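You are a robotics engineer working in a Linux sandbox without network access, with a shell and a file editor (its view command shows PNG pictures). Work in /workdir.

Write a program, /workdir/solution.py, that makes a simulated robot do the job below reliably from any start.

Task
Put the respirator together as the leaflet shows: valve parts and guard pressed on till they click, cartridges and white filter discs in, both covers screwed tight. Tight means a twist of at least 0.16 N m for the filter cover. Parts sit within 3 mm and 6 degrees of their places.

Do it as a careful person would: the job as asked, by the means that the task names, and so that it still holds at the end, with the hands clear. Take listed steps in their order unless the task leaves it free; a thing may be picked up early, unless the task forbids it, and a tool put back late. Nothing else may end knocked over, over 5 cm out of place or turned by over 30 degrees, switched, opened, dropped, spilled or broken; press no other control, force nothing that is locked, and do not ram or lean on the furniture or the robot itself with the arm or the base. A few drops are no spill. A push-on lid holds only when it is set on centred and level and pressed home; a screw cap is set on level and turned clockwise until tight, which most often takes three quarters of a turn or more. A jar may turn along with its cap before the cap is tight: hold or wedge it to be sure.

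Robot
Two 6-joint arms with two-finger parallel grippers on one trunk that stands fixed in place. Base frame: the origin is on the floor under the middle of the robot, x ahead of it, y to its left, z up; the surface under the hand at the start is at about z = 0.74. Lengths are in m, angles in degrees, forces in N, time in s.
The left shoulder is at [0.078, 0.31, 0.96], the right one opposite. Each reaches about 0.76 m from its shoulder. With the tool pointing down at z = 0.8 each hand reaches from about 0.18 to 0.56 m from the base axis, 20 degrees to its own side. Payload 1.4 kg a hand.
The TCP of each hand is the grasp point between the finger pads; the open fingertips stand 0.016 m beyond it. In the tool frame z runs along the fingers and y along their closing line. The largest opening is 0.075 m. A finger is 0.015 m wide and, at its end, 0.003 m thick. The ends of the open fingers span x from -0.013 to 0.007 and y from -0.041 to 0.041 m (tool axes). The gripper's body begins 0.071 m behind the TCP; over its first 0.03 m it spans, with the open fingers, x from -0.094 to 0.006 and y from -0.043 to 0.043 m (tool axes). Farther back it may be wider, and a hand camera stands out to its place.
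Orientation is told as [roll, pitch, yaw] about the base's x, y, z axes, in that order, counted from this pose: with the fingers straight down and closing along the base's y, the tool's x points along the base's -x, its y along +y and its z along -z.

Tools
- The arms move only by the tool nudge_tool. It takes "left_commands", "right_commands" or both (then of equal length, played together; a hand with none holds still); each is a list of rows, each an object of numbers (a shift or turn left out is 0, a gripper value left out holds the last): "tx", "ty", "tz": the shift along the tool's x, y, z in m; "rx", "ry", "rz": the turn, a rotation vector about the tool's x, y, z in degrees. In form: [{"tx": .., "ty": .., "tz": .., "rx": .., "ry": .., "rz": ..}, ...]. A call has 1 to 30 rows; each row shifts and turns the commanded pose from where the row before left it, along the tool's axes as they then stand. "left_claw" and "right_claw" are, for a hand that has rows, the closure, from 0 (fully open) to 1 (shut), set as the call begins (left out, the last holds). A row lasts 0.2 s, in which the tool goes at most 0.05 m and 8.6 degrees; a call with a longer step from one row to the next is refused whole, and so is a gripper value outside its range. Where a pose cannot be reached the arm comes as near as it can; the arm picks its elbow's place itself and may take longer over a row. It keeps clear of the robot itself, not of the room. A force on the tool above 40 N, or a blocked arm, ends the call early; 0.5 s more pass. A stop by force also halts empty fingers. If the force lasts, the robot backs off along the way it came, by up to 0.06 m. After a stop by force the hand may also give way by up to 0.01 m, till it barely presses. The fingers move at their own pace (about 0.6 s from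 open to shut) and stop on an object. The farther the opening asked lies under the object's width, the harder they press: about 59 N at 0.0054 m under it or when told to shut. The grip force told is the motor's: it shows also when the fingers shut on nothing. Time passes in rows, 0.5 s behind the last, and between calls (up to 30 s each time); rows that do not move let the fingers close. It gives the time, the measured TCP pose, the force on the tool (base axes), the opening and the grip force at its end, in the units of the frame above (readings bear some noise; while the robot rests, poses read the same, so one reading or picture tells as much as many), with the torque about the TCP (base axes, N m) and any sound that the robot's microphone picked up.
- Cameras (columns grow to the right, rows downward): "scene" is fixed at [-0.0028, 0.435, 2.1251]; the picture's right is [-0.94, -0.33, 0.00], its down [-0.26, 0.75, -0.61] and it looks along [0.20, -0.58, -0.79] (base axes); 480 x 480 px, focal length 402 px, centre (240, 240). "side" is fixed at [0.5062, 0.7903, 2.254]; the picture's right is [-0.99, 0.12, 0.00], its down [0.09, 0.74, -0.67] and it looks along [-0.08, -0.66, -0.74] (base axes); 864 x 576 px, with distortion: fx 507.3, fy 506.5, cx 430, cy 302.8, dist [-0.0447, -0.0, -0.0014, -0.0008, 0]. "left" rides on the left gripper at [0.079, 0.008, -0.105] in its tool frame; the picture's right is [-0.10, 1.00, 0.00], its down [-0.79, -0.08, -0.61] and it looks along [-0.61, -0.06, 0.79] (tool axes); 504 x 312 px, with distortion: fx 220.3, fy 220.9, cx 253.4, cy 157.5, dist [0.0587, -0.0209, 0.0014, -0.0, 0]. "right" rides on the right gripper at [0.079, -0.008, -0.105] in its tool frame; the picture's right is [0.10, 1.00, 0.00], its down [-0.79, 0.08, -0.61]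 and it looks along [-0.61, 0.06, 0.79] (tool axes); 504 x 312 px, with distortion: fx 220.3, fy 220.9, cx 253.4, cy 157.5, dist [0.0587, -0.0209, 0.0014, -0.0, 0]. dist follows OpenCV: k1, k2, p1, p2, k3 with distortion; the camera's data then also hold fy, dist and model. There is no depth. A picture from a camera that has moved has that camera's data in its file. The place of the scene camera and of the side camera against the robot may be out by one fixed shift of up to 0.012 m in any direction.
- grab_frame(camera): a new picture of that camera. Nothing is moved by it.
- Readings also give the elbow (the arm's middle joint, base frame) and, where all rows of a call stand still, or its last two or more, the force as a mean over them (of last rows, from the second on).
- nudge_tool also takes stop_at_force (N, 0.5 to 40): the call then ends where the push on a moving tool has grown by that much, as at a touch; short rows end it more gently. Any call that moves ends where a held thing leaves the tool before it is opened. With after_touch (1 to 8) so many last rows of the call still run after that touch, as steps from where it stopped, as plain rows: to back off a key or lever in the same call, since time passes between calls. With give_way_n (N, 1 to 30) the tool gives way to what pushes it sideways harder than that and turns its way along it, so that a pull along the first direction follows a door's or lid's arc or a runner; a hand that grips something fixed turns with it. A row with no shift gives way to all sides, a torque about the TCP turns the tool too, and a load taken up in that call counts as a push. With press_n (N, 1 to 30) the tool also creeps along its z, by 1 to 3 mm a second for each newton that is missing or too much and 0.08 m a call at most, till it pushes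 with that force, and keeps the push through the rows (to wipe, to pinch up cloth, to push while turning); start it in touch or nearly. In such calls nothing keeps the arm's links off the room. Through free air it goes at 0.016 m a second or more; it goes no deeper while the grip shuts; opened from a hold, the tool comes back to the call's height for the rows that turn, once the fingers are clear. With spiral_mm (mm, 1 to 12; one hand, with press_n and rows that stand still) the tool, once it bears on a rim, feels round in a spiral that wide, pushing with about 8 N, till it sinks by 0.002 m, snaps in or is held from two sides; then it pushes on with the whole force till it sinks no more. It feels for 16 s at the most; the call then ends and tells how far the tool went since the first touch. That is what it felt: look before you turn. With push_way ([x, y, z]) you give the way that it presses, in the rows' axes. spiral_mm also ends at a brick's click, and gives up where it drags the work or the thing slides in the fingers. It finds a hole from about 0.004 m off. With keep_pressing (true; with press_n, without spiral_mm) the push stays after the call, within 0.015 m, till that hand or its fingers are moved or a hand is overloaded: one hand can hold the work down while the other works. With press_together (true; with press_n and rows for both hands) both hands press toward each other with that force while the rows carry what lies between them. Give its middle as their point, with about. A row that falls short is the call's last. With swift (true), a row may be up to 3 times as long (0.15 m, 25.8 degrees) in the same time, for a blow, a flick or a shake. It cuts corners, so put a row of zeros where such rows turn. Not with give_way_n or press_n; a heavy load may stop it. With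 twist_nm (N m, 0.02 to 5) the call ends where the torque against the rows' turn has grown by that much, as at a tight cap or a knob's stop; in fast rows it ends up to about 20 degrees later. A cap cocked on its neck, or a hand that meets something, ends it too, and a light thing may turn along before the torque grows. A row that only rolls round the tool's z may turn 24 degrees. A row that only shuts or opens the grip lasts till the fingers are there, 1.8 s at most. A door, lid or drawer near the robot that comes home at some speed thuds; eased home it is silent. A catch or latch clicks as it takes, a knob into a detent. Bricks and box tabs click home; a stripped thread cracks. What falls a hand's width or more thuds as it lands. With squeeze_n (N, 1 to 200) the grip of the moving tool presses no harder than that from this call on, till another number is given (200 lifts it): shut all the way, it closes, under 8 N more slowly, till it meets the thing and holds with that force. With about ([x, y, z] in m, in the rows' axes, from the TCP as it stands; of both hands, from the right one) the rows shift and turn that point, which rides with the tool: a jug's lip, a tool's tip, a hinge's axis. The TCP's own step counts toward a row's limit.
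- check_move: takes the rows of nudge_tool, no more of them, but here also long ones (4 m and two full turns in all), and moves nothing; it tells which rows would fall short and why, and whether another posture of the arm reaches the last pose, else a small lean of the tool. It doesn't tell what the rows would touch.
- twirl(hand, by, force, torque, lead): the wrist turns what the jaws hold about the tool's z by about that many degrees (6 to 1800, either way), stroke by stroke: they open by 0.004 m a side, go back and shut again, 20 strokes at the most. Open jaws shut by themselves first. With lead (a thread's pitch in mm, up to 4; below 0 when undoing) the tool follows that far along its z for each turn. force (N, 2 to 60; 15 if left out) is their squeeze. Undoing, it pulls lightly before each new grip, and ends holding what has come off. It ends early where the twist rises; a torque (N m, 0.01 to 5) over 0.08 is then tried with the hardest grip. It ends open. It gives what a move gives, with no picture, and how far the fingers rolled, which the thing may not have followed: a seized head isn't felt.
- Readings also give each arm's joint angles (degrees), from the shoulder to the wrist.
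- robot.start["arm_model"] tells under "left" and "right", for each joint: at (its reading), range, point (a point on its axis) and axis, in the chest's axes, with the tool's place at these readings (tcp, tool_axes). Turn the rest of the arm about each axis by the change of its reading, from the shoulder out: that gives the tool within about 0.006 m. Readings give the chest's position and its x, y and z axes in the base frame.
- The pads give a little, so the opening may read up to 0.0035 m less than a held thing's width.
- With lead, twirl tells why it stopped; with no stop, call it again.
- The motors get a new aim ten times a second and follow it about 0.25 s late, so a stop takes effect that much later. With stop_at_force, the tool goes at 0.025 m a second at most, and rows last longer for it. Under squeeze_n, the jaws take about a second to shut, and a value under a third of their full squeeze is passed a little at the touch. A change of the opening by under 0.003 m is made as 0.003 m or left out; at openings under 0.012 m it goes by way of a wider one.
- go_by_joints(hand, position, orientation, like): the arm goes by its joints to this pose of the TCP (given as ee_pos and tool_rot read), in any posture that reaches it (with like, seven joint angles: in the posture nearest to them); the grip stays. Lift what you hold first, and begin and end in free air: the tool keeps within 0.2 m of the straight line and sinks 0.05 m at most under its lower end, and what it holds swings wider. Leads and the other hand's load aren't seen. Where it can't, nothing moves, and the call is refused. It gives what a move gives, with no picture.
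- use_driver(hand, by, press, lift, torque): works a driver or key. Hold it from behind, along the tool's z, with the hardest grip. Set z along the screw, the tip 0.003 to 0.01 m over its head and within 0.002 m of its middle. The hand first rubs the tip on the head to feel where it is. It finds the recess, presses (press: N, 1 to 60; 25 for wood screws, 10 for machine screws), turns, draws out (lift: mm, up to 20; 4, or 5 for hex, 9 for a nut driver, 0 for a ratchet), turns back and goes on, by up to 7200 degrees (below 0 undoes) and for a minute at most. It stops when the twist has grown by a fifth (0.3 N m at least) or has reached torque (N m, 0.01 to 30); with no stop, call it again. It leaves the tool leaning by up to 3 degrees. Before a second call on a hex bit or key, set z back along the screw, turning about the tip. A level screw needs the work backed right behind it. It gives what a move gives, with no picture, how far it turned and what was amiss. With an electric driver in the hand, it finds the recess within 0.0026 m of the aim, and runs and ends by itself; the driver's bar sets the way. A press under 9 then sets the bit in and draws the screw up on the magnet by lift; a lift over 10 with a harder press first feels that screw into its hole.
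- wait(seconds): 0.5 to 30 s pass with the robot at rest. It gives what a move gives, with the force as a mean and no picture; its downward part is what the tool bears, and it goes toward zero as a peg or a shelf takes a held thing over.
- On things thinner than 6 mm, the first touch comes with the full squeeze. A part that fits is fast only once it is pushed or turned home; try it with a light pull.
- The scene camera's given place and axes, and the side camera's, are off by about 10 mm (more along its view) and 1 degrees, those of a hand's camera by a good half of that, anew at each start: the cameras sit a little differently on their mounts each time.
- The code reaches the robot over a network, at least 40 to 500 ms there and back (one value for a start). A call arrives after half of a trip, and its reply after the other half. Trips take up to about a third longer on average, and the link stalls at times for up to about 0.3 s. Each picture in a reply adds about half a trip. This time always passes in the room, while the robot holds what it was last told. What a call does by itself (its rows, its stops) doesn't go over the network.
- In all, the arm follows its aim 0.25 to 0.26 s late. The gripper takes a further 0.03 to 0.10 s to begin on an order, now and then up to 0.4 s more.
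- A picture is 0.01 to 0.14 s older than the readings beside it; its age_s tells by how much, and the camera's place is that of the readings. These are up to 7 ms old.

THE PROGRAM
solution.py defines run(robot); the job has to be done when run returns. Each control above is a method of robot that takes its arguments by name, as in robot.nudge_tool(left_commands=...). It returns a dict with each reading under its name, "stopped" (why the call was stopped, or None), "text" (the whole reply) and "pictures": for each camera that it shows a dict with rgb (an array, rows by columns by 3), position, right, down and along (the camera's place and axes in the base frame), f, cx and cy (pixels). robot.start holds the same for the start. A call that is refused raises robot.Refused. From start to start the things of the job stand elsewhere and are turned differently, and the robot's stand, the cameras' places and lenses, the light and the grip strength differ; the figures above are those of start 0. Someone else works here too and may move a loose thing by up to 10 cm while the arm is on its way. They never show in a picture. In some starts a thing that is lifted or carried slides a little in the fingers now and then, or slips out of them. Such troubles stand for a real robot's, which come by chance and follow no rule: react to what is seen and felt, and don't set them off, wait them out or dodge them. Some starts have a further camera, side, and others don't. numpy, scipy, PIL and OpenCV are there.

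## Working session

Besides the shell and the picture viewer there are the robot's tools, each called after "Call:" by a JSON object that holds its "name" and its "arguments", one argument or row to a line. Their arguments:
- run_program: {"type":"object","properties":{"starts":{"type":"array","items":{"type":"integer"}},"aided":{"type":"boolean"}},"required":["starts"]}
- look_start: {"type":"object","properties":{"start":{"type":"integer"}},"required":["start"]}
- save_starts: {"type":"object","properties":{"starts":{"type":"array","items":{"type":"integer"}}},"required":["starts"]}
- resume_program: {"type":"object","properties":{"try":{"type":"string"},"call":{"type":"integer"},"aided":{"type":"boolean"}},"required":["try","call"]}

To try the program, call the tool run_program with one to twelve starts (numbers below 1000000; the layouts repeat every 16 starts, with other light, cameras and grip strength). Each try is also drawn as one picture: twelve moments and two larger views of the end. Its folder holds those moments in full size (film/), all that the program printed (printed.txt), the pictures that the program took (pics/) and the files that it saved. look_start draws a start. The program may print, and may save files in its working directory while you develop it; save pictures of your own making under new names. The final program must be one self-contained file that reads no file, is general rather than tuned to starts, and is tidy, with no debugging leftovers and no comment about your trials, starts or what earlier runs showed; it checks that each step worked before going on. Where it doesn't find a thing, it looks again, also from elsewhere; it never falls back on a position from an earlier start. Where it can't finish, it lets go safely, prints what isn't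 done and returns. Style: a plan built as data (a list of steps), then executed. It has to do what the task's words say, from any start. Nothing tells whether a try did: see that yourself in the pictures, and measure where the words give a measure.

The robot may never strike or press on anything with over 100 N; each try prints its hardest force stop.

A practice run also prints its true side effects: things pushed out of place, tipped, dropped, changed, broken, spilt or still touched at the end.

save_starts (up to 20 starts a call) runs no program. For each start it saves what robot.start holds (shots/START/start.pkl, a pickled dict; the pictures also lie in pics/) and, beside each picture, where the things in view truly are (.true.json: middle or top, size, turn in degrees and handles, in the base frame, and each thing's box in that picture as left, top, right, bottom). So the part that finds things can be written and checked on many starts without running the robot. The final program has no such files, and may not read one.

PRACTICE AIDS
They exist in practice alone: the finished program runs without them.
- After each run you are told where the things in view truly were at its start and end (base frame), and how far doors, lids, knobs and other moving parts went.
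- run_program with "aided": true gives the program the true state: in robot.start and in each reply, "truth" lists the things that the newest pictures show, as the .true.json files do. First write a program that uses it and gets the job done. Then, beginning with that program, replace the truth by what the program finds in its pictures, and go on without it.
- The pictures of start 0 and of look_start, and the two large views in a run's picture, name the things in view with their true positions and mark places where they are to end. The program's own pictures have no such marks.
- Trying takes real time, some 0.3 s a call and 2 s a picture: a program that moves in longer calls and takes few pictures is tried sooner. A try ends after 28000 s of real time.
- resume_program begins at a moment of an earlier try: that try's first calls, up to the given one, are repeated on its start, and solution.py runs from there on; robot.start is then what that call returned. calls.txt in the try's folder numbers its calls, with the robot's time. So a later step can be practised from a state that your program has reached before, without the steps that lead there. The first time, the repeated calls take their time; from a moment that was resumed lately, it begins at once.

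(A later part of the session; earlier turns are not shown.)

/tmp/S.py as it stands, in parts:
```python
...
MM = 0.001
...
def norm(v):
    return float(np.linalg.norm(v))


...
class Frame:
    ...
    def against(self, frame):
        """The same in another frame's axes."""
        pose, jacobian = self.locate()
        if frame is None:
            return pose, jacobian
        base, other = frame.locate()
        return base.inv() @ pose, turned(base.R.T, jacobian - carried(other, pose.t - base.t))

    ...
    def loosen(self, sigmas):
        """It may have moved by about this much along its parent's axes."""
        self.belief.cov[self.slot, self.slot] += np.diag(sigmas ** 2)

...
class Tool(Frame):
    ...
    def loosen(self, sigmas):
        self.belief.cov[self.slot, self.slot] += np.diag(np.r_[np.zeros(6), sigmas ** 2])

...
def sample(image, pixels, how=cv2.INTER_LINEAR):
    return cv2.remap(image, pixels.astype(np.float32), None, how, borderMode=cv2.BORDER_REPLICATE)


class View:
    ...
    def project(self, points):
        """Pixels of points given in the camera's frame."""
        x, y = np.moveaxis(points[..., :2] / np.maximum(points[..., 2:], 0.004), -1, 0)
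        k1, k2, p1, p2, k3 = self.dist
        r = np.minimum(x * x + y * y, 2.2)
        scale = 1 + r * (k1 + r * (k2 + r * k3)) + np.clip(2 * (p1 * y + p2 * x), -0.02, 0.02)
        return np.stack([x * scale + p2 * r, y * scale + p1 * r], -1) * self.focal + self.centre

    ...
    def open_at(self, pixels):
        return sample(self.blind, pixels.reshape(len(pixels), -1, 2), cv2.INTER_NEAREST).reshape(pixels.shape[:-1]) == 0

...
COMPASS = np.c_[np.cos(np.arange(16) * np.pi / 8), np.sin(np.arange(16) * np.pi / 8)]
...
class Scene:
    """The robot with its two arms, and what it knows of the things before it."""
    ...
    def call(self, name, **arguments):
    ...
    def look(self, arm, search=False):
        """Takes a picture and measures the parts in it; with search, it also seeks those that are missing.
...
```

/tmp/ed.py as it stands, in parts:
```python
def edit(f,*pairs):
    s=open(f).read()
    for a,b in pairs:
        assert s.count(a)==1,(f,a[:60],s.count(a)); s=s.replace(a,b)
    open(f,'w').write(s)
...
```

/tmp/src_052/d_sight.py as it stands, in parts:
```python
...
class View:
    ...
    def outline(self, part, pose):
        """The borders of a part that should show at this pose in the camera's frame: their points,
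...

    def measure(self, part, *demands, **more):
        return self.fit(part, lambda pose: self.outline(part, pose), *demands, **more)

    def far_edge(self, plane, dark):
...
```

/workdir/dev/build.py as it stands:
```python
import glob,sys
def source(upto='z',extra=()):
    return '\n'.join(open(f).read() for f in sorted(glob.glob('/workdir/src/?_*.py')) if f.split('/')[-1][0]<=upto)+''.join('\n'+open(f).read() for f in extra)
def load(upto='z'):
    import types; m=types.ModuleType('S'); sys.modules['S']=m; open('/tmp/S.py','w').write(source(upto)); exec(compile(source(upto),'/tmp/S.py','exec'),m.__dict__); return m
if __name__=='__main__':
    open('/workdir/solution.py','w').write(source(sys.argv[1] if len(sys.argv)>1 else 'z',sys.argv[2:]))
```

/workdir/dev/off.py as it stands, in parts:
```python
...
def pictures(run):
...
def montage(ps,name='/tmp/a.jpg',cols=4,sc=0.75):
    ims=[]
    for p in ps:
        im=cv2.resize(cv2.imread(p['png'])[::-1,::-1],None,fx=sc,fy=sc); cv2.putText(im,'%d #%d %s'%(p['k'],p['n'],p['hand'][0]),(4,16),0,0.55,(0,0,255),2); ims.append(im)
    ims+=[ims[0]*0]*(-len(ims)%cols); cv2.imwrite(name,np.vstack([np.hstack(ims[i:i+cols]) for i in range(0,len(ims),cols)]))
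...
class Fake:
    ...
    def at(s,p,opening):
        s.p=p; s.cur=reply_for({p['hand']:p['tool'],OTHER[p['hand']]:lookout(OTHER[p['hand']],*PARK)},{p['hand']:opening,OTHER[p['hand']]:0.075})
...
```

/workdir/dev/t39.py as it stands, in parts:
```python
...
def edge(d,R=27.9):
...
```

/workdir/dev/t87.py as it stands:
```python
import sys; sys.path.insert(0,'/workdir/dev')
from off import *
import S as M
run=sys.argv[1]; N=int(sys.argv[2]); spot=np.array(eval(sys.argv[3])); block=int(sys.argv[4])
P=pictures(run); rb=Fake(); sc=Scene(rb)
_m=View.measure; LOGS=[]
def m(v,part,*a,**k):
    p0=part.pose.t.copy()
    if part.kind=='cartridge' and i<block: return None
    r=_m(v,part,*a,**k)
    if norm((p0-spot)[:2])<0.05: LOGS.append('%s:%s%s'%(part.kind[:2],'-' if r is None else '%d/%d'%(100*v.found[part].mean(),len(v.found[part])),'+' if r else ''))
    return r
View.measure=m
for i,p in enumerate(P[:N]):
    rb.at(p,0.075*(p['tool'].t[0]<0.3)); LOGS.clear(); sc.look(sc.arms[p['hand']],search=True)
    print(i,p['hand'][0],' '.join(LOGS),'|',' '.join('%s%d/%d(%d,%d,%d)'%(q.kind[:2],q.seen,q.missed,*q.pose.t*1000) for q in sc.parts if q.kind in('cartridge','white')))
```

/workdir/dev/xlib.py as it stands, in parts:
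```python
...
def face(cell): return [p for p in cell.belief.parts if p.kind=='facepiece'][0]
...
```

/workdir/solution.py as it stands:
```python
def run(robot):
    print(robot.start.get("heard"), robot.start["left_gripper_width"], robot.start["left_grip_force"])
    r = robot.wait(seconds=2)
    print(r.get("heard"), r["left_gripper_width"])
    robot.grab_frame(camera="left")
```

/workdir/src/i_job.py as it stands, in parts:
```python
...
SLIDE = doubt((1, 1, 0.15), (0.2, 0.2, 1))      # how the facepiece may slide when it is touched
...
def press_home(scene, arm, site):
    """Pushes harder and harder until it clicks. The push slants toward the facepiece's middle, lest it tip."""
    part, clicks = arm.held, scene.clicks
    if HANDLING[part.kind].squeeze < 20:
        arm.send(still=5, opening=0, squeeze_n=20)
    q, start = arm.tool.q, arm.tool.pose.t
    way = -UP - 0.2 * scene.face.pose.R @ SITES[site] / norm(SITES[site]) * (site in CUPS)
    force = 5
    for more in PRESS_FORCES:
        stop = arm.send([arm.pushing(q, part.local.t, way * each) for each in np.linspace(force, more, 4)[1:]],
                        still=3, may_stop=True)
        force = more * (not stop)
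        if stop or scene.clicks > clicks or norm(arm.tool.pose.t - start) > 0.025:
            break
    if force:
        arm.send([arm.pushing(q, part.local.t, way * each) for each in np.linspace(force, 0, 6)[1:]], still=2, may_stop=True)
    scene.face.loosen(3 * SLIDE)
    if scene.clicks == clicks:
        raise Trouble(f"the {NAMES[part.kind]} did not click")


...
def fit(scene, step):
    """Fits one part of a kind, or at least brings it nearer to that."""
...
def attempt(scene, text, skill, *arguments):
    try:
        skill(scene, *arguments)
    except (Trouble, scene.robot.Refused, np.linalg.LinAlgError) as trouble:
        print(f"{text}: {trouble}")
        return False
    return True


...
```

```bash
cd /workdir && OMP_NUM_THREADS=1 python3 dev/t88.py "(0.368,0.0,0.88)" 6 | cut -c1-200; cat > dev/t89.py <<'E'
import sys; sys.path.insert(0,'/workdir/dev')
from off import *
def ripple(v,part):
    pose=part.against(v.camera)[0]; z=(26 if part.kind=='cartridge' else 3.2)
    pts=np.insert(COMPASS[:,None]*np.arange(3,23,0.5)[:,None],2,z,axis=2)*MM
    px=v.project(pose(pts)); g=sample(v.rgb,px).mean(2); ok=v.open_at(px).all(1)
    r=np.abs(g/gaussian_filter1d(g,5,axis=1)-1).mean(1)
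    return (np.median(r[ok]),np.mean(r[ok]),norm(pose.t)) if ok.sum()>3 else None
R={'white':[],'cartridge':[]}
for run in sys.argv[1:]:
    P=pictures(run); rb=Fake(); sc=Scene(rb)
    for p in P[:14]:
        rb.at(p,0.075*(p['tool'].t[0]<0.3)); sh=sc.look(sc.arms[p['hand']],search=True)
        for q in sc.parts:
            if q.kind in R and sh[q] and (x:=ripple(sc.view,q)): R[q.kind].append(x)
for k,v in R.items():
    v=np.array(v)
    for lo,hi in((0,.3),(.3,.36),(.36,.42),(.42,1)):
        s=v[(v[:,2]>lo)&(v[:,2]<=hi)]
        if len(s): print(k,lo,hi,len(s),'median:',np.percentile(s[:,0],[0,10,50,90,100]).round(3),'mean:',np.percentile(s[:,1],[0,10,50,90,100]).round(3))
E
(OMP_NUM_THREADS=1 python3 dev/t89.py 052_start8{0,1,2,3,8,9} > /tmp/o0 2>&1 & sleep 3; OMP_NUM_THREADS=1 python3 dev/t89.py 052_start9{0,1,2,3,4,5} > /tmp/o1 2>&1; wait); cat /tmp/o0 /tmp/o1 | sort
```

```text
198 r fa:54/697 fa:54/697 fa:39/488 wh^:89/39+ | wh1/0 [52.4 16.6 93.5]
199 r fa:19/579 wh^:84/38+ fa:16/618 fa:45/453 | wh2/0 [52.9 16.4 92.6]
200 r fa:68/191+ wh^:87/24+ | wh3/0 [49.  10.4 91.7]
201 r fa:32/281 wh^:- fa:32/282 wh^:- | wh3/0 [48.9 10.4 91.8]
202 r fa:38/494 wh^:- fa:38/494 wh^:- | wh3/0 [48.9 10.4 91.8]
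203 r fa:68/140+ wh^:82/23+ | wh4/0 [48.3 10.3 91.8]
cartridge 0 0.3 2 median: [0.19  0.194 0.208 0.222 0.226] mean: [0.179 0.184 0.204 0.224 0.229]
cartridge 0 0.3 3 median: [0.168 0.17  0.176 0.265 0.287] mean: [0.17  0.17  0.173 0.265 0.287]
cartridge 0.3 0.36 13 median: [0.062 0.072 0.198 0.254 0.275] mean: [0.065 0.073 0.193 0.256 0.272]
cartridge 0.3 0.36 17 median: [0.056 0.106 0.177 0.25  0.313] mean: [0.057 0.111 0.185 0.253 0.31 ]
cartridge 0.36 0.42 19 median: [0.054 0.06  0.119 0.159 0.216] mean: [0.065 0.069 0.121 0.168 0.211]
cartridge 0.36 0.42 20 median: [0.023 0.036 0.08  0.269 0.315] mean: [0.024 0.046 0.085 0.264 0.312]
cartridge 0.42 1 22 median: [0.011 0.012 0.033 0.121 0.145] mean: [0.011 0.013 0.04  0.133 0.153]
cartridge 0.42 1 40 median: [0.013 0.022 0.078 0.155 0.215] mean: [0.015 0.029 0.088 0.157 0.222]
white 0 0.3 2 median: [0.001 0.001 0.001 0.002 0.002] mean: [0.001 0.001 0.001 0.002 0.002]
white 0 0.3 4 median: [0.001 0.001 0.002 0.002 0.002] mean: [0.001 0.001 0.002 0.002 0.002]
white 0.3 0.36 16 median: [0.001 0.001 0.002 0.003 0.004] mean: [0.001 0.001 0.002 0.003 0.004]
white 0.3 0.36 21 median: [0.001 0.001 0.002 0.003 0.005] mean: [0.001 0.001 0.002 0.003 0.005]
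white 0.36 0.42 18 median: [0.001 0.001 0.002 0.003 0.004] mean: [0.001 0.001 0.002 0.003 0.004]
white 0.36 0.42 23 median: [0.001 0.001 0.002 0.003 0.003] mean: [0.001 0.001 0.002 0.003 0.003]
white 0.42 1 22 median: [0.    0.001 0.001 0.003 0.004] mean: [0.001 0.001 0.001 0.003 0.004]
white 0.42 1 33 median: [0.001 0.001 0.002 0.003 0.004] mean: [0.001 0.001 0.002 0.003 0.004]
```

```bash
cd /workdir && python3 - <<'E'
import sys; sys.path.insert(0,'dev')
from ed import *
import inspect; print(inspect.getsource(edit))
E
sed -n 893,902p runs/052_start93/calls.txt
```

```text
def edit(f,*pairs):
    s=open(f).read()
    for a,b in pairs:
        assert s.count(a)==1,(f,a[:60],s.count(a)); s=s.replace(a,b)
    open(f,'w').write(s)

893 1319.0 s wait
894 1319.5 s grab_frame
895 1322.6 s nudge_tool
896 1325.0 s nudge_tool
897 1325.5 s check_move
898 1329.2 s nudge_tool
899 1332.2 s nudge_tool
900 1333.6 s wait
901 1334.0 s grab_frame
902 1338.5 s nudge_tool
```

```bash
cd /workdir && python3 - <<'E'
import sys; sys.path.insert(0,'dev')
from ed import *
edit('src/d_sight.py',('''    def measure(self, part, *demands, **more):
        return self.fit(part, lambda pose: self.outline(part, pose), *demands, **more)
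''','''    def ripple(self, part):
        """How much the brightness goes up and down on the way from the middle of a disc to its edge."""
        spokes = np.insert(COMPASS[:, None] * np.arange(3, 23, 0.5)[:, None], 2, 3, axis=2) * MM
        pixels = self.project(part.against(self.camera)[0](spokes))
        grey = sample(self.rgb, pixels).mean(2) + 1
        ripples = np.abs(grey / gaussian_filter1d(grey, 5, axis=1) - 1).mean(1)[self.open_at(pixels).all(1)]
        return np.median(ripples) if len(ripples) > 2 else None

    def measure(self, part, *demands, **more):
        """Fits a part's outline. A cartridge's top has that of a white disc, but is ringed."""
        fits = self.fit(part, lambda pose: self.outline(part, pose), *demands, **more)
        if fits and part.kind == "white" and part.parent is None:
            ripple = self.ripple(part)
            return None if ripple is None else bool(ripple < 0.015)
        return fits
'''))
edit('src/i_job.py',('''    scene.face.loosen(3 * SLIDE)
    for arm in sorted(''','''    scene.face.loosen(3 * SLIDE)
    scene.call("wait", seconds=3)     # fingers that have lost their part are slow to shut
    for arm in sorted('''),
('''print(f"{text}: {trouble}")''','''print(f"At {scene.reply['time']:.0f} s, {text}: {trouble}")'''))
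E
OMP_NUM_THREADS=1 python3 dev/t88.py "(0.368,0.0,0.88)" 4 | cut -c1-160;  OMP_NUM_THREADS=1 python3 dev/t88.py "(0.385,-0.11,0.88)" 4 | cut -c1-160; OMP_NUM_THREADS=1 python3 dev/t87.py 052_start82 4 "(0.3,0.007,0.75)" 1 | cut -c1-200
```

```text
198 r fa:54/697 fa:54/700 fa:58/695 wh^:92/39 | wh0/0 [ 62.8   8.3 132. ]
199 r fa:48/683 fa:62/682+ wh^:97/40 | wh0/0 [ 57.8   2.2 131.6]
200 r fa:64/211+ wh^:41/24 wh^:84/33 wh^:31/22 wh^:100/21 wh^:47/23 wh^:100/17 wh^:94/17 wh^:79/34 wh^:81/37 | wh0/0 [ 58.3   2.2 131.5]
201 r fa:32/278 fa:32/278 wh^:- | wh0/0 [ 58.4   2.2 131.5]
198 r fa:54/697 fa:54/700 fa:58/695 wh^:96/53+ | wh1/0 [-42.6  18.4  95.9]
199 r fa:90/442+ wh^:100/61+ | wh2/0 [-48.   12.   93.6]
200 r fa:71/190+ wh^:100/34+ | wh3/0 [-47.9  12.3  94.4]
201 r fa:79/101+ wh^:100/12+ | wh4/0 [-47.9  12.4  94.3]
0 l wh:97/43 | ca0/0(0,0,0) ca0/0(0,0,0) wh0/0(0,0,0) wh0/0(0,0,0)
1 l ca:77/66 ca:76/69 ca:70/68 ca:78/66 ca:95/240+ | ca1/0(296,8,745) ca0/0(0,0,0) wh1/0(417,116,753) wh0/0(0,0,0)
2 l ca:94/222+ | ca2/0(304,3,741) ca0/0(0,0,0) wh2/0(423,110,754) wh1/0(421,-426,754)
3 l ca:- ca:- | ca2/0(304,5,743) ca0/0(0,0,0) wh2/0(423,113,756) wh1/0(424,-423,754)
```

```bash
cd /workdir && OMP_NUM_THREADS=1 python3 dev/off.py 052_start88
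```

```text
139#111r(310,-10,831)20 172#141r(436,-57,860)21 218#184r(310,-86,818)20 248#212r(434,-58,872)19 294#255r(318,-165,841)21 334#293r(433,-58,874)21 491#445r(483,-118,874)18 530#483r(420,-38,840)12 549#501r(297,-243,821)25 584#535r(419,-40,867)28 646#595r(577,-73,803)30 676#624r(303,67,794)48 701#648l(321,45,816)23 730#676l(414,36,861)23 783#728r(276,-380,835)18 821#765r(422,-42,869)15 858#801l(519,122,830)13 892#835l(412,36,870)12 944#886r(368,-373,819)17 976#917r(424,-43,873)16 1018#958l(366,158,812)14 1051#990l(414,35,866)12 1103#1041l(531,257,827)15 1149#1087l(413,38,872)12 1199#1136r(586,-435,843)18 1261#1197r(420,-43,870)22 1300#1235r(418,-161,797)19 1364#1299r(415,-47,870)14 1442#1375l(424,114,868)77 1450#1383l(418,68,857)78 1482#1415r(418,-47,859)5 1552#1484l(417,-65,855)15 1566#1497l(431,190,792)15 1586#1517r(409,-46,873)16 1653#1583l(430,187,838)18 1703#1633l(414,-63,874)15 1772#1701r(408,-137,869)77 1777#1705r(407,-107,863)78 1802#1730l(426,30,856)2 2002#1928l(448,116,867)77 2010#1936l(441,68,859)78 2037#1962r(396,-36,858)7 2194#2118l(458,91,870)77 2197#2121l(454,60,864)78 2228#2152r(383,-44,854)14 2294#2217l(378,-55,852)12 2327#2249l(406,145,870)77 2336#2258l(410,100,854)77 2357#2279r(401,-13,855)7
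```

```bash
cd /workdir && OMP_NUM_THREADS=1 python3 - <<'E'
import sys; sys.path.insert(0,'dev')
from off import *
P=pictures('052_start88')
sel=[p for p in P if 1130<p['n']<1245]
for p in sel: print(p['n'],p['hand'][0],(p['tool'].t*1000).round().astype(int),end='; ')
sel=[p for p in P if 1192<p['n']<1240]
montage(sel[:6]+sel[-6:],cols=4,sc=0.64)
E
echo; sed -n 1215,1236p runs/052_start88/calls.txt | tr '\n' ';'
```

```text
1133 r [ 566 -429  917]; 1136 r [ 586 -436  843]; 1139 r [ 574 -435  806]; 1144 r [ 576 -435  813]; 1147 r [ 575 -435  813]; 1161 r [ 572 -433  784]; 1164 r [ 573 -433  784]; 1167 r [ 574 -433  857]; 1171 r [419 -41 923]; 1174 r [420 -43 912]; 1177 r [419 -45 893]; 1181 r [420 -45 889]; 1186 r [421 -44 884]; 1189 r [421 -44 881]; 1194 r [421 -43 876]; 1197 r [421 -44 870]; 1205 r [423 -42 872]; 1210 r [422 -42 871]; 1214 r [420 -43 862]; 1219 r [420 -44 862]; 1223 r [420 -43 862]; 1226 r [420 -43 861]; 1232 r [ 416 -161  921]; 1235 r [ 418 -162  798]; 
1215 1428.0 s go_by_joints;1216 1428.8 s go_by_joints;1217 1429.6 s go_by_joints;1218 1430.7 s wait;1219 1430.9 s grab_frame;1220 1431.9 s go_by_joints;1221 1432.7 s go_by_joints;1222 1433.9 s wait;1223 1434.0 s grab_frame;1224 1435.6 s nudge_tool;1225 1436.7 s wait;1226 1436.8 s grab_frame;1227 1438.2 s nudge_tool;1228 1440.5 s nudge_tool;1229 1440.7 s check_move;1230 1444.9 s nudge_tool;1231 1446.1 s wait;1232 1446.2 s grab_frame;1233 1449.2 s nudge_tool;1234 1450.3 s wait;1235 1450.5 s grab_frame;1236 1451.5 s go_by_joints;
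```

View /tmp/a.jpg

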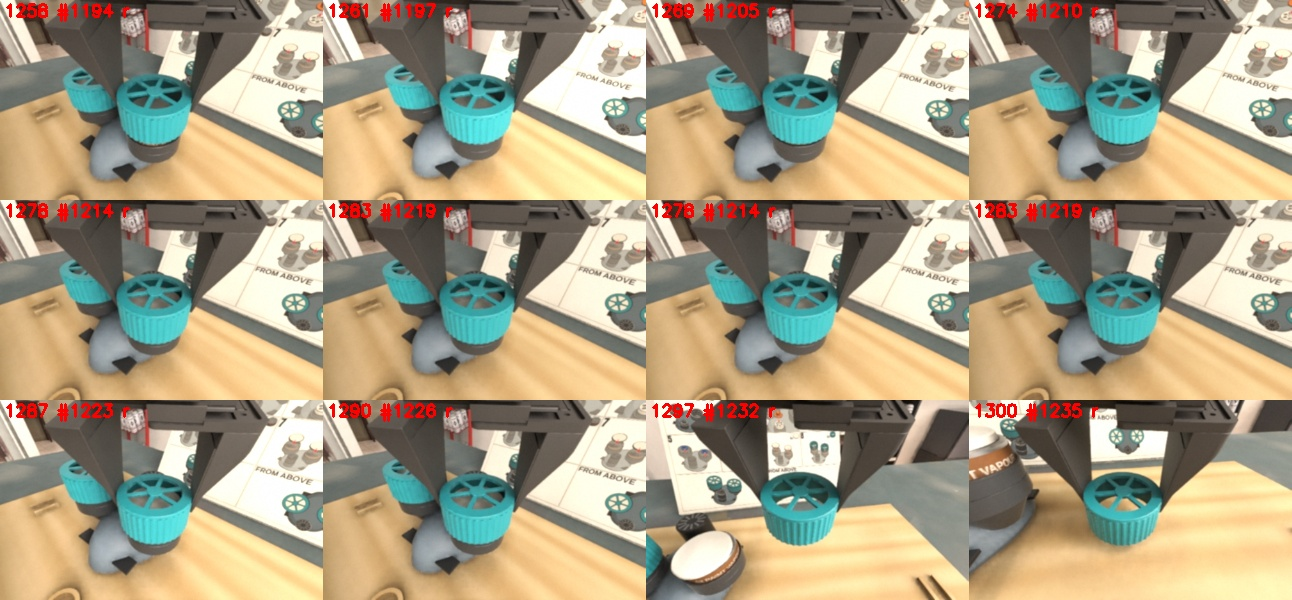

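```bash
cd /workdir && python3 dev/build.py z && python3 -c "
import importlib.util as u;s=u.spec_from_file_location('s','solution.py');m=u.module_from_spec(s);s.loader.exec_module(m);print(len(m.PLAN))"; rm -rf __pycache__; cp -r src /tmp/src_054
```

```text
17
```

Call:
{"name": "run_program", "arguments": {
  "starts": [84,85,86,87,98,99,104,105,108,109,110,111]
}}

```text
start 84: the program ran to its end; ended at 2160 s after 1820 calls; force stops 0; side effects: none; picture: runs/054_start84/film.png
truly, at the start (base frame, m): respirator facepiece middle [0.522, 0.011, 0.787], turned -90.0 degrees; filter cartridge middle [0.532, 0.142, 0.761], turned 20.0 degrees; white filter disc middle [0.424, 0.276, 0.758], turned -90.0 degrees; filter cartridge middle [0.303, -0.173, 0.758], turned -52.0 degrees; white filter disc middle [0.423, -0.254, 0.758], turned -90.0 degrees; valve seat middle [0.379, 0.086, 0.761], turned -90.0 degrees; orange valve disc middle [0.374, 0.034, 0.754], turned -114.0 degrees; valve guard middle [0.402, -0.052, 0.765], turned -147.0 degrees; blue valve disc middle [0.43, 0.129, 0.754], turned 93.0 degrees; filter cover middle [0.551, 0.318, 0.765], turned 161.0 degrees; blue valve disc middle [0.33, -0.265, 0.754], turned -170.0 degrees; filter cover middle [0.532, -0.132, 0.765], turned 65.0 degrees; respirator board middle [0.474, 0.011, 0.748], turned -90.0 degrees
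truly, at the end (base frame, m): respirator facepiece middle [0.412, -0.001, 0.787], turned -112.0 degrees; filter cartridge middle [0.404, -0.05, 0.827], turned -31.0 degrees; white filter disc middle [0.44, 0.04, 0.843], turned -145.0 degrees; filter cartridge middle [0.439, 0.039, 0.827], turned -52.0 degrees; white filter disc middle [0.402, -0.049, 0.843], turned -91.0 degrees; valve seat middle [0.364, 0.018, 0.811], turned -113.0 degrees; orange valve disc middle [0.364, 0.018, 0.821], turned -125.0 degrees; valve guard middle [0.364, 0.018, 0.815], turned -153.0 degrees; blue valve disc middle [0.439, 0.039, 0.808], turned 116.0 degrees; filter cover middle [0.439, 0.039, 0.834], turned 98.0 degrees; blue valve disc middle [0.404, -0.05, 0.808], turned -167.0 degrees; filter cover middle [0.404, -0.05, 0.834], turned 55.0 degrees
At 433 s, press a blue disc onto the pin in one cup: the blue valve disc has moved
At 983 s, lay a white disc on one cartridge: the white filter disc lies 2.9 mm off the middle
At 1174 s, lay a white disc on the other cartridge: the white filter disc lies 1.7 mm off the middle
The respirator is put together.

start 85: the program ran to its end; ended at 1905 s after 1584 calls; force stops 0; side effects: none; picture: runs/054_start85/film.png
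truly, at the start (base frame, m): respirator facepiece middle [0.469, -0.1, 0.787], turned -90.0 degrees; filter cartridge middle [0.512, 0.045, 0.761], turned -99.0 degrees; white filter disc middle [0.37, 0.165, 0.758], turned -90.0 degrees; filter cartridge middle [0.404, -0.454, 0.757], turned -39.0 degrees; white filter disc middle [0.37, -0.365, 0.758], turned -90.0 degrees; valve seat middle [0.352, -0.013, 0.76], turned -100.0 degrees; orange valve disc middle [0.338, -0.093, 0.754], turned -126.0 degrees; valve guard middle [0.305, -0.168, 0.765], turned -12.0 degrees; blue valve disc middle [0.291, 0.141, 0.754], turned 29.0 degrees; filter cover middle [0.484, 0.217, 0.765], turned -124.0 degrees; blue valve disc middle [0.577, -0.139, 0.752], turned 113.0 degrees; filter cover middle [0.538, -0.343, 0.765], turned -90.0 degrees; respirator board middle [0.42, -0.1, 0.748], turned -90.0 degrees
truly, at the end (base frame, m): respirator facepiece middle [0.392, 0.04, 0.787], turned -123.0 degrees; filter cartridge middle [0.428, 0.075, 0.827], turned -127.0 degrees; white filter disc middle [0.427, 0.075, 0.843], turned -90.0 degrees; filter cartridge middle [0.374, -0.006, 0.827], turned 3.0 degrees; white filter disc middle [0.374, -0.005, 0.843], turned -61.0 degrees; valve seat middle [0.349, 0.068, 0.811], turned -149.0 degrees; orange valve disc middle [0.349, 0.068, 0.821], turned -173.0 degrees; valve guard middle [0.349, 0.068, 0.815], turned -66.0 degrees; blue valve disc middle [0.427, 0.075, 0.808], turned 25.0 degrees; filter cover middle [0.427, 0.075, 0.834], turned -169.0 degrees; blue valve disc middle [0.374, -0.006, 0.808], turned 126.0 degrees; filter cover middle [0.374, -0.006, 0.834], turned -67.0 degrees; respirator board middle [0.42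, -0.1, 0.748], turned -90.0 degrees
At 911 s, lay a white disc on the other cartridge: the left arm stopped: stopped in row 12 (left hand): the held thing left the tool; the commanded pose is now the measured one
The respirator is put together.

start 86: the program ran to its end; ended at 6533 s after 5132 calls; force stops 0; side effects: none; picture: runs/054_start86/film.png
truly, at the start (base frame, m): respirator facepiece middle [0.471, 0.035, 0.787], turned -177.0 degrees; filter cartridge middle [0.296, 0.385, 0.759], turned 176.0 degrees; white filter disc middle [0.368, 0.311, 0.758], turned -91.0 degrees; filter cartridge middle [0.49, -0.09, 0.761], turned -90.0 degrees; white filter disc middle [0.362, -0.219, 0.758], turned -91.0 degrees; valve seat middle [0.309, 0.068, 0.759], turned 170.0 degrees; orange valve disc middle [0.381, 0.144, 0.754], turned 175.0 degrees; valve guard middle [0.319, -0.028, 0.765], turned -91.0 degrees; blue valve disc middle [0.268, 0.221, 0.754], turned 87.0 degrees; filter cover middle [0.503, 0.345, 0.765], turned -19.0 degrees; blue valve disc middle [0.509, 0.154, 0.754], turned 132.0 degrees; filter cover middle [0.521, -0.218, 0.765], turned 83.0 degrees; respirator board middle [0.415, 0.046, 0.748], turned -91.0 degrees
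truly, at the end (base frame, m): respirator facepiece middle [0.38, 0.005, 0.787], turned -124.0 degrees; filter cartridge middle [0.416, 0.039, 0.827], turned 104.0 degrees; white filter disc middle [0.415, 0.039, 0.843], turned -149.0 degrees; filter cartridge middle [0.361, -0.039, 0.827], turned -96.0 degrees; white filter disc middle [0.361, -0.039, 0.843], turned -90.0 degrees; valve seat middle [0.337, 0.035, 0.811], turned -122.0 degrees; orange valve disc middle [0.337, 0.035, 0.821], turned -134.0 degrees; valve guard middle [0.337, 0.035, 0.815], turned -15.0 degrees; blue valve disc middle [0.361, -0.04, 0.808], turned 30.0 degrees; filter cover middle [0.415, 0.039, 0.834], turned 50.0 degrees; blue valve disc middle [0.415, 0.039, 0.808], turned 96.0 degrees; filter cover middle [0.361, -0.04, 0.834], turned -88.0 degrees
At 854 s, lay a white disc on one cartridge: the white filter disc lies 1.9 mm off the middle
At 1522 s, screw one cover tight: the right arm stopped: stopped (left hand): the held thing left the tool; the commanded pose is now the measured one
At 1743 s, see that the white discs have stayed centred: the white filter disc lies 2.9 mm off the middle
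At 1890 s, lay a white disc on the other cartridge: the white filter disc lies 2.2 mm off the middle
At 2397 s, see that the white discs lie centred under the covers: the white filter disc lies 3.1 mm off the middle
At 2955 s, screw one cover tight: the cover is not surely tight
At 3055 s, screw one cover tight: the right arm stopped: stopped in row 2 (left hand): the held thing left the tool; the commanded pose is now the measured one
At 3082 s, screw one cover tight: the filter cover has moved
At 3779 s, see that the white discs are still centred: the fork has lost the cover
At 3803 s, screw the other cover tight: the filter cover has moved
At 3908 s, screw the other cover tight: the facepiece had to be moved for the hands to get at the cover
At 4252 s, see that the white discs are still centred: the white filter disc lies 3.9 mm off the middle
At 5049 s, see that the white discs are still centred: the white filter disc lies 3.2 mm off the middle
At 5592 s, see that the white discs lie centred under the covers: the white filter disc lies 2.9 mm off the middle
The respirator is put together.

start 87: the program ran to its end; ended at 2144 s after 1861 calls; force stops 0; side effects: none; picture: runs/054_start87/film.png
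truly, at the start (base frame, m): respirator facepiece middle [0.506, -0.087, 0.787], turned 91.0 degrees; filter cartridge middle [0.481, 0.075, 0.761], turned -79.0 degrees; white filter disc middle [0.42, 0.215, 0.758], turned -90.0 degrees; filter cartridge middle [0.372, -0.224, 0.761], turned -114.0 degrees; white filter disc middle [0.42, -0.315, 0.758], turned -90.0 degrees; valve seat middle [0.4, 0.044, 0.76], turned 140.0 degrees; orange valve disc middle [0.383, -0.07, 0.754], turned -5.0 degrees; valve guard middle [0.375, -0.125, 0.765], turned -90.0 degrees; blue valve disc middle [0.302, 0.028, 0.746], turned -164.0 degrees; filter cover middle [0.451, 0.308, 0.761], turned 72.0 degrees; blue valve disc middle [0.461, -0.426, 0.746], turned 93.0 degrees; filter cover middle [0.641, -0.325, 0.762], turned -130.0 degrees; respirator board middle [0.47, -0.05, 0.748], turned -90.0 degrees
truly, at the end (base frame, m): respirator facepiece middle [0.387, -0.06, 0.787], turned 82.0 degrees; filter cartridge middle [0.383, -0.01, 0.827], turned -114.0 degrees; white filter disc middle [0.383, -0.011, 0.843], turned -140.0 degrees; filter cartridge middle [0.37, -0.106, 0.827], turned -102.0 degrees; white filter disc middle [0.37, -0.107, 0.843], turned -71.0 degrees; valve seat middle [0.438, -0.066, 0.811], turned 111.0 degrees; orange valve disc middle [0.438, -0.066, 0.821], turned -82.0 degrees; valve guard middle [0.438, -0.066, 0.815], turned -103.0 degrees; blue valve disc middle [0.383, -0.011, 0.808], turned -168.0 degrees; filter cover middle [0.383, -0.011, 0.834], turned 15.0 degrees; blue valve disc middle [0.37, -0.106, 0.808], turned 127.0 degrees; filter cover middle [0.37, -0.106, 0.834], turned -109.0 degrees
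At 237 s, press the orange disc onto the seat's pin: the orange valve disc has moved
At 1119 s, lay a white disc on the other cartridge: the white filter disc lies 1.6 mm off the middle
The respirator is put together.

start 98: the program ran to its end; ended at 1963 s after 1576 calls; force stops 0; side effects: none; picture: runs/054_start98/film.png
truly, at the start (base frame, m): respirator facepiece middle [0.519, -0.15, 0.787], turned -90.0 degrees; filter cartridge middle [0.3, 0.007, 0.758], turned 91.0 degrees; white filter disc middle [0.42, 0.115, 0.758], turned -90.0 degrees; filter cartridge middle [0.469, -0.299, 0.761], turned -60.0 degrees; white filter disc middle [0.42, -0.415, 0.758], turned -90.0 degrees; valve seat middle [0.412, -0.051, 0.759], turned -65.0 degrees; orange valve disc middle [0.382, -0.128, 0.754], turned -32.0 degrees; valve guard middle [0.397, -0.208, 0.765], turned 14.0 degrees; blue valve disc middle [0.308, -0.132, 0.75], turned 64.0 degrees; filter cover middle [0.573, 0.13, 0.765], turned 98.0 degrees; blue valve disc middle [0.62, -0.38, 0.754], turned -85.0 degrees; filter cover middle [0.334, -0.298, 0.765], turned 157.0 degrees; respirator board middle [0.47, -0.15, 0.748], turned -90.0 degrees
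truly, at the end (base frame, m): respirator facepiece middle [0.394, -0.004, 0.787], turned 84.0 degrees; filter cartridge middle [0.388, 0.045, 0.827], turned -130.0 degrees; white filter disc middle [0.388, 0.044, 0.843], turned -169.0 degrees; filter cartridge middle [0.378, -0.051, 0.827], turned -48.0 degrees; white filter disc middle [0.379, -0.051, 0.843], turned -61.0 degrees; valve seat middle [0.445, -0.009, 0.811], turned 94.0 degrees; orange valve disc middle [0.445, -0.009, 0.821], turned 134.0 degrees; valve guard middle [0.445, -0.009, 0.815], turned -166.0 degrees; blue valve disc middle [0.379, -0.05, 0.808], turned -99.0 degrees; filter cover middle [0.388, 0.045, 0.834], turned 51.0 degrees; blue valve disc middle [0.388, 0.045, 0.808], turned 119.0 degrees; filter cover middle [0.379, -0.05, 0.834], turned 169.0 degrees; respirator board middle [0.47, -0.15, 0.748], turned -90.0 degrees
The respirator is put together.

start 99: the program ran to its end; ended at 2132 s after 1632 calls; force stops 0; side effects: none; picture: runs/054_start99/film.png
truly, at the start (base frame, m): respirator facepiece middle [0.469, 0.009, 0.787], turned -88.0 degrees; filter cartridge middle [0.579, 0.31, 0.758], turned 158.0 degrees; white filter disc middle [0.363, 0.271, 0.758], turned -88.0 degrees; filter cartridge middle [0.556, -0.144, 0.761], turned 72.0 degrees; white filter disc middle [0.378, -0.259, 0.758], turned -88.0 degrees; valve seat middle [0.341, 0.052, 0.759], turned -92.0 degrees; orange valve disc middle [0.32, 0.004, 0.754], turned -88.0 degrees; valve guard middle [0.358, -0.068, 0.765], turned 113.0 degrees; blue valve disc middle [0.278, 0.198, 0.754], turned -135.0 degrees; filter cover middle [0.341, 0.361, 0.761], turned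 -94.0 degrees; blue valve disc middle [0.509, -0.261, 0.754], turned -31.0 degrees; filter cover middle [0.258, -0.084, 0.762], turned 79.0 degrees; respirator board middle [0.42, 0.007, 0.748], turned -88.0 degrees; respirator leaflet middle [0.707, 0.0, 0.873], turned -90.0 degrees
truly, at the end (base frame, m): respirator facepiece middle [0.384, -0.009, 0.787], turned -105.0 degrees; filter cartridge middle [0.406, 0.035, 0.827], turned 104.0 degrees; white filter disc middle [0.407, 0.035, 0.843], turned -133.0 degrees; filter cartridge middle [0.382, -0.06, 0.827], turned 76.0 degrees; white filter disc middle [0.381, -0.06, 0.843], turned -46.0 degrees; valve seat middle [0.334, 0.004, 0.811], turned -106.0 degrees; orange valve disc middle [0.334, 0.004, 0.821], turned -91.0 degrees; valve guard middle [0.334, 0.004, 0.815], turned 110.0 degrees; blue valve disc middle [0.382, -0.059, 0.808], turned 179.0 degrees; filter cover middle [0.406, 0.034, 0.834], turned -155.0 degrees; blue valve disc middle [0.406, 0.034, 0.808], turned -4.0 degrees; filter cover middle [0.382, -0.059, 0.834], turned 22.0 degrees
At 874 s, lay a white disc on one cartridge: the white filter disc has moved
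The respirator is put together.

start 104: the program ran to its end; ended at 2794 s after 1778 calls; force stops 0; side effects: none; picture: runs/054_start104/film.png
truly, at the start (base frame, m): respirator facepiece middle [0.443, -0.118, 0.787], turned -178.0 degrees; filter cartridge middle [0.52, 0.127, 0.761], turned -48.0 degrees; white filter disc middle [0.37, 0.165, 0.758], turned -90.0 degrees; filter cartridge middle [0.277, -0.37, 0.761], turned 174.0 degrees; white filter disc middle [0.37, -0.365, 0.758], turned -90.0 degrees; valve seat middle [0.325, -0.025, 0.761], turned -90.0 degrees; orange valve disc middle [0.32, -0.1, 0.754], turned -90.0 degrees; valve guard middle [0.325, -0.175, 0.765], turned -90.0 degrees; blue valve disc middle [0.299, -0.243, 0.754], turned 105.0 degrees; filter cover middle [0.534, 0.25, 0.762], turned 47.0 degrees; blue valve disc middle [0.577, -0.078, 0.752], turned 105.0 degrees; filter cover middle [0.566, -0.422, 0.762], turned 96.0 degrees; respirator board middle [0.42, -0.1, 0.748], turned -90.0 degrees
truly, at the end (base frame, m): respirator facepiece middle [0.433, -0.006, 0.787], turned 80.0 degrees; filter cartridge middle [0.431, 0.043, 0.827], turned -91.0 degrees; white filter disc middle [0.432, 0.042, 0.843], turned -142.0 degrees; filter cartridge middle [0.414, -0.052, 0.827], turned -154.0 degrees; white filter disc middle [0.414, -0.052, 0.843], turned -66.0 degrees; valve seat middle [0.484, -0.015, 0.811], turned 152.0 degrees; orange valve disc middle [0.484, -0.015, 0.821], turned 178.0 degrees; valve guard middle [0.484, -0.015, 0.815], turned 173.0 degrees; blue valve disc middle [0.414, -0.052, 0.808], turned 49.0 degrees; filter cover middle [0.431, 0.043, 0.834], turned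 -9.0 degrees; blue valve disc middle [0.431, 0.043, 0.808], turned 154.0 degrees; filter cover middle [0.414, -0.052, 0.834], turned 120.0 degrees; respirator board middle [0.42, -0.1, 0.748], turned -90.0 degrees
At 396 s, press the orange disc onto the seat's pin: the orange valve disc has moved
At 1467 s, lay a white disc on the other cartridge: the white filter disc lies 2.7 mm off the middle
At 1574 s, lay a white disc on the other cartridge: the white filter disc lies 2.0 mm off the middle
The respirator is put together.

start 105: the program ran to its end; ended at 2150 s after 1503 calls; force stops 0; side effects: none; picture: runs/054_start105/film.png
truly, at the start (base frame, m): respirator facepiece middle [0.431, -0.092, 0.787], turned -89.0 degrees; filter cartridge middle [0.504, 0.068, 0.761], turned 151.0 degrees; white filter disc middle [0.328, 0.171, 0.758], turned -89.0 degrees; filter cartridge middle [0.244, -0.281, 0.761], turned 140.0 degrees; white filter disc middle [0.338, -0.359, 0.758], turned -89.0 degrees; valve seat middle [0.299, -0.048, 0.759], turned 4.0 degrees; orange valve disc middle [0.283, -0.095, 0.754], turned -89.0 degrees; valve guard middle [0.289, -0.169, 0.765], turned -89.0 degrees; blue valve disc middle [0.391, 0.027, 0.754], turned 73.0 degrees; filter cover middle [0.316, 0.31, 0.757], turned -143.0 degrees; blue valve disc middle [0.195, -0.2, 0.746], turned 128.0 degrees; filter cover middle [0.293, -0.473, 0.757], turned 118.0 degrees; respirator board middle [0.383, -0.093, 0.748], turned -89.0 degrees; respirator leaflet middle [0.657, -0.117, 0.873], turned -89.0 degrees
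truly, at the end (base frame, m): respirator facepiece middle [0.376, -0.075, 0.787], turned -97.0 degrees; filter cartridge middle [0.394, -0.029, 0.827], turned 102.0 degrees; white filter disc middle [0.393, -0.03, 0.843], turned -127.0 degrees; white filter disc middle [0.379, -0.124, 0.843], turned -69.0 degrees; valve seat middle [0.325, -0.068, 0.811], turned -19.0 degrees; orange valve disc middle [0.325, -0.068, 0.821], turned -120.0 degrees; valve guard middle [0.325, -0.068, 0.815], turned -115.0 degrees; blue valve disc middle [0.393, -0.029, 0.808], turned 103.0 degrees; filter cover middle [0.393, -0.029, 0.834], turned 149.0 degrees; filter cover middle [0.38, -0.124, 0.834], turned 163.0 degrees; respirator board middle [0.382, -0.093, 0.748], turned -89.0 degrees
At 694 s, put one cartridge in: the right arm stopped: right hand out of reach, approached as far as the arm can
The respirator is put together.

start 108: the program ran to its end; ended at 2223 s after 1728 calls; force stops 0; side effects: none; picture: runs/054_start108/film.png
truly, at the start (base frame, m): respirator facepiece middle [0.594, -0.036, 0.787], turned -58.0 degrees; filter cartridge middle [0.506, 0.128, 0.761], turned 102.0 degrees; white filter disc middle [0.47, 0.215, 0.758], turned -90.0 degrees; filter cartridge middle [0.551, -0.198, 0.761], turned 31.0 degrees; white filter disc middle [0.47, -0.315, 0.758], turned -90.0 degrees; valve seat middle [0.419, -0.022, 0.759], turned 3.0 degrees; orange valve disc middle [0.463, -0.057, 0.754], turned 180.0 degrees; valve guard middle [0.408, -0.133, 0.765], turned -137.0 degrees; blue valve disc middle [0.406, 0.154, 0.754], turned -155.0 degrees; filter cover middle [0.559, 0.248, 0.765], turned 19.0 degrees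; blue valve disc middle [0.463, -0.239, 0.754], turned -26.0 degrees; filter cover middle [0.665, -0.337, 0.765], turned -87.0 degrees; respirator board middle [0.52, -0.05, 0.748], turned -90.0 degrees
truly, at the end (base frame, m): respirator facepiece middle [0.432, -0.051, 0.787], turned -101.0 degrees; filter cartridge middle [0.452, -0.005, 0.827], turned 59.0 degrees; white filter disc middle [0.451, -0.005, 0.843], turned -141.0 degrees; filter cartridge middle [0.433, -0.1, 0.827], turned 25.0 degrees; white filter disc middle [0.433, -0.1, 0.843], turned -75.0 degrees; valve seat middle [0.381, -0.041, 0.811], turned -34.0 degrees; valve guard middle [0.381, -0.041, 0.815], turned 177.0 degrees; blue valve disc middle [0.451, -0.006, 0.808], turned 166.0 degrees; filter cover middle [0.451, -0.006, 0.834], turned -38.0 degrees; blue valve disc middle [0.433, -0.1, 0.808], turned -30.0 degrees; filter cover middle [0.433, -0.1, 0.834], turned -74.0 degrees
At 172 s, press the valve seat into the small port: the valve seat has moved
At 1307 s, set the other cover on: the right arm stopped: stopped in row 7 (right hand): the held thing left the tool; the commanded pose is now the measured one
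The respirator is put together.

start 109: the program ran to its end; ended at 2650 s after 1928 calls; force stops 0; side effects: none; picture: runs/054_start109/film.png
truly, at the start (base frame, m): respirator facepiece middle [0.518, 0.018, 0.787], turned 106.0 degrees; filter cartridge middle [0.55, 0.179, 0.761], turned -93.0 degrees; white filter disc middle [0.393, 0.28, 0.758], turned -89.0 degrees; filter cartridge middle [0.572, -0.142, 0.761], turned 89.0 degrees; white filter disc middle [0.398, -0.25, 0.758], turned -89.0 degrees; valve seat middle [0.384, 0.089, 0.759], turned -54.0 degrees; orange valve disc middle [0.391, -0.007, 0.754], turned 51.0 degrees; valve guard middle [0.356, -0.083, 0.765], turned 152.0 degrees; blue valve disc middle [0.431, 0.154, 0.754], turned -161.0 degrees; filter cover middle [0.418, 0.409, 0.757], turned -167.0 degrees; blue valve disc middle [0.307, -0.176, 0.754], turned 26.0 degrees; filter cover middle [0.582, -0.256, 0.765], turned 31.0 degrees; respirator board middle [0.445, 0.015, 0.748], turned -89.0 degrees
truly, at the end (base frame, m): respirator facepiece middle [0.378, -0.067, 0.787], turned 63.0 degrees; filter cartridge middle [0.39, -0.019, 0.827], turned -156.0 degrees; white filter disc middle [0.391, -0.021, 0.843], turned -163.0 degrees; filter cartridge middle [0.347, -0.106, 0.827], turned 73.0 degrees; white filter disc middle [0.348, -0.106, 0.843], turned -100.0 degrees; valve seat middle [0.424, -0.091, 0.811], turned -115.0 degrees; orange valve disc middle [0.424, -0.091, 0.821], turned 7.0 degrees; valve guard middle [0.424, -0.091, 0.815], turned 133.0 degrees; blue valve disc middle [0.39, -0.02, 0.808], turned 143.0 degrees; filter cover middle [0.39, -0.02, 0.834], turned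 99.0 degrees; blue valve disc middle [0.347, -0.106, 0.808], turned -21.0 degrees; filter cover middle [0.347, -0.106, 0.834], turned 27.0 degrees
At 553 s, press the orange disc onto the seat's pin: the orange valve disc does not go into its place
The respirator is put together.

start 110: the program ran to its end; ended at 2997 s after 2381 calls; force stops 0; side effects: none; picture: runs/054_start110/film.png
truly, at the start (base frame, m): respirator facepiece middle [0.481, -0.027, 0.787], turned -171.0 degrees; filter cartridge middle [0.266, 0.094, 0.758], turned 89.0 degrees; white filter disc middle [0.389, 0.224, 0.758], turned -93.0 degrees; filter cartridge middle [0.507, -0.193, 0.761], turned -98.0 degrees; white filter disc middle [0.362, -0.306, 0.758], turned -93.0 degrees; valve seat middle [0.334, 0.036, 0.761], turned -93.0 degrees; orange valve disc middle [0.326, -0.038, 0.754], turned -93.0 degrees; valve guard middle [0.311, -0.126, 0.765], turned 162.0 degrees; blue valve disc middle [0.377, -0.221, 0.754], turned 71.0 degrees; filter cover middle [0.48, 0.217, 0.765], turned -58.0 degrees; blue valve disc middle [0.549, -0.282, 0.754], turned 82.0 degrees; filter cover middle [0.301, -0.21, 0.765], turned -111.0 degrees; respirator board middle [0.426, -0.044, 0.748], turned -93.0 degrees; respirator leaflet middle [0.712, -0.12, 0.873], turned -91.0 degrees
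truly, at the end (base frame, m): respirator facepiece middle [0.373, -0.066, 0.787], turned 85.0 degrees; filter cartridge middle [0.367, -0.018, 0.827], turned 39.0 degrees; white filter disc middle [0.368, -0.017, 0.843], turned -142.0 degrees; filter cartridge middle [0.359, -0.112, 0.827], turned -97.0 degrees; white filter disc middle [0.357, -0.112, 0.843], turned -79.0 degrees; valve seat middle [0.424, -0.071, 0.811], turned 171.0 degrees; orange valve disc middle [0.424, -0.071, 0.821], turned 147.0 degrees; valve guard middle [0.424, -0.071, 0.815], turned 81.0 degrees; blue valve disc middle [0.358, -0.113, 0.808], turned 66.0 degrees; filter cover middle [0.367, -0.017, 0.834], turned 50.0 degrees; blue valve disc middle [0.367, -0.017, 0.808], turned 99.0 degrees; filter cover middle [0.358, -0.113, 0.834], turned -95.0 degrees
At 230 s, press the orange disc onto the seat's pin: the right arm stopped: stopped in row 7 (right hand): the held thing left the tool; the commanded pose is now the measured one
At 1129 s, lay a white disc on the other cartridge: the white filter disc lies 2.3 mm off the middle
At 1486 s, set one cover on: the filter cover does not go into its place
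At 1871 s, see that the white discs lie centred under the covers: the white filter disc lies 3.5 mm off the middle
The respirator is put together.

start 111: the program ran to its end; ended at 2656 s after 1884 calls; force stops 0; side effects: none; picture: runs/054_start111/film.png
truly, at the start (base frame, m): respirator facepiece middle [0.575, -0.112, 0.787], turned -95.0 degrees; filter cartridge middle [0.462, 0.075, 0.761], turned -74.0 degrees; white filter disc middle [0.476, 0.171, 0.758], turned -91.0 degrees; filter cartridge middle [0.465, -0.246, 0.761], turned 80.0 degrees; white filter disc middle [0.468, -0.359, 0.758], turned -91.0 degrees; valve seat middle [0.405, -0.093, 0.759], turned 110.0 degrees; orange valve disc middle [0.469, -0.108, 0.754], turned 172.0 degrees; valve guard middle [0.452, -0.172, 0.765], turned 159.0 degrees; blue valve disc middle [0.667, 0.198, 0.754], turned -139.0 degrees; filter cover middle [0.564, 0.255, 0.762], turned -164.0 degrees; blue valve disc middle [0.464, -0.432, 0.751], turned -72.0 degrees; filter cover middle [0.62, -0.352, 0.765], turned -34.0 degrees; respirator board middle [0.522, -0.095, 0.748], turned -91.0 degrees
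truly, at the end (base frame, m): respirator facepiece middle [0.441, 0.055, 0.787], turned 87.0 degrees; filter cartridge middle [0.429, 0.008, 0.827], turned 80.0 degrees; white filter disc middle [0.434, 0.102, 0.843], turned -150.0 degrees; filter cartridge middle [0.433, 0.104, 0.827], turned -134.0 degrees; white filter disc middle [0.428, 0.01, 0.843], turned -60.0 degrees; valve seat middle [0.493, 0.053, 0.811], turned -95.0 degrees; orange valve disc middle [0.493, 0.053, 0.821], turned -7.0 degrees; valve guard middle [0.493, 0.053, 0.815], turned -23.0 degrees; blue valve disc middle [0.428, 0.008, 0.808], turned -11.0 degrees; filter cover middle [0.434, 0.104, 0.834], turned 155.0 degrees; blue valve disc middle [0.434, 0.104, 0.808], turned 125.0 degrees; filter cover middle [0.428, 0.008, 0.834], turned -8.0 degrees
At 1175 s, lay a white disc on one cartridge: the white filter disc lies 2.8 mm off the middle
At 1274 s, lay a white disc on one cartridge: the white filter disc lies 3.5 mm off the middle
At 1508 s, lay a white disc on the other cartridge: the white filter disc lies 1.6 mm off the middle
The respirator is put together.
```

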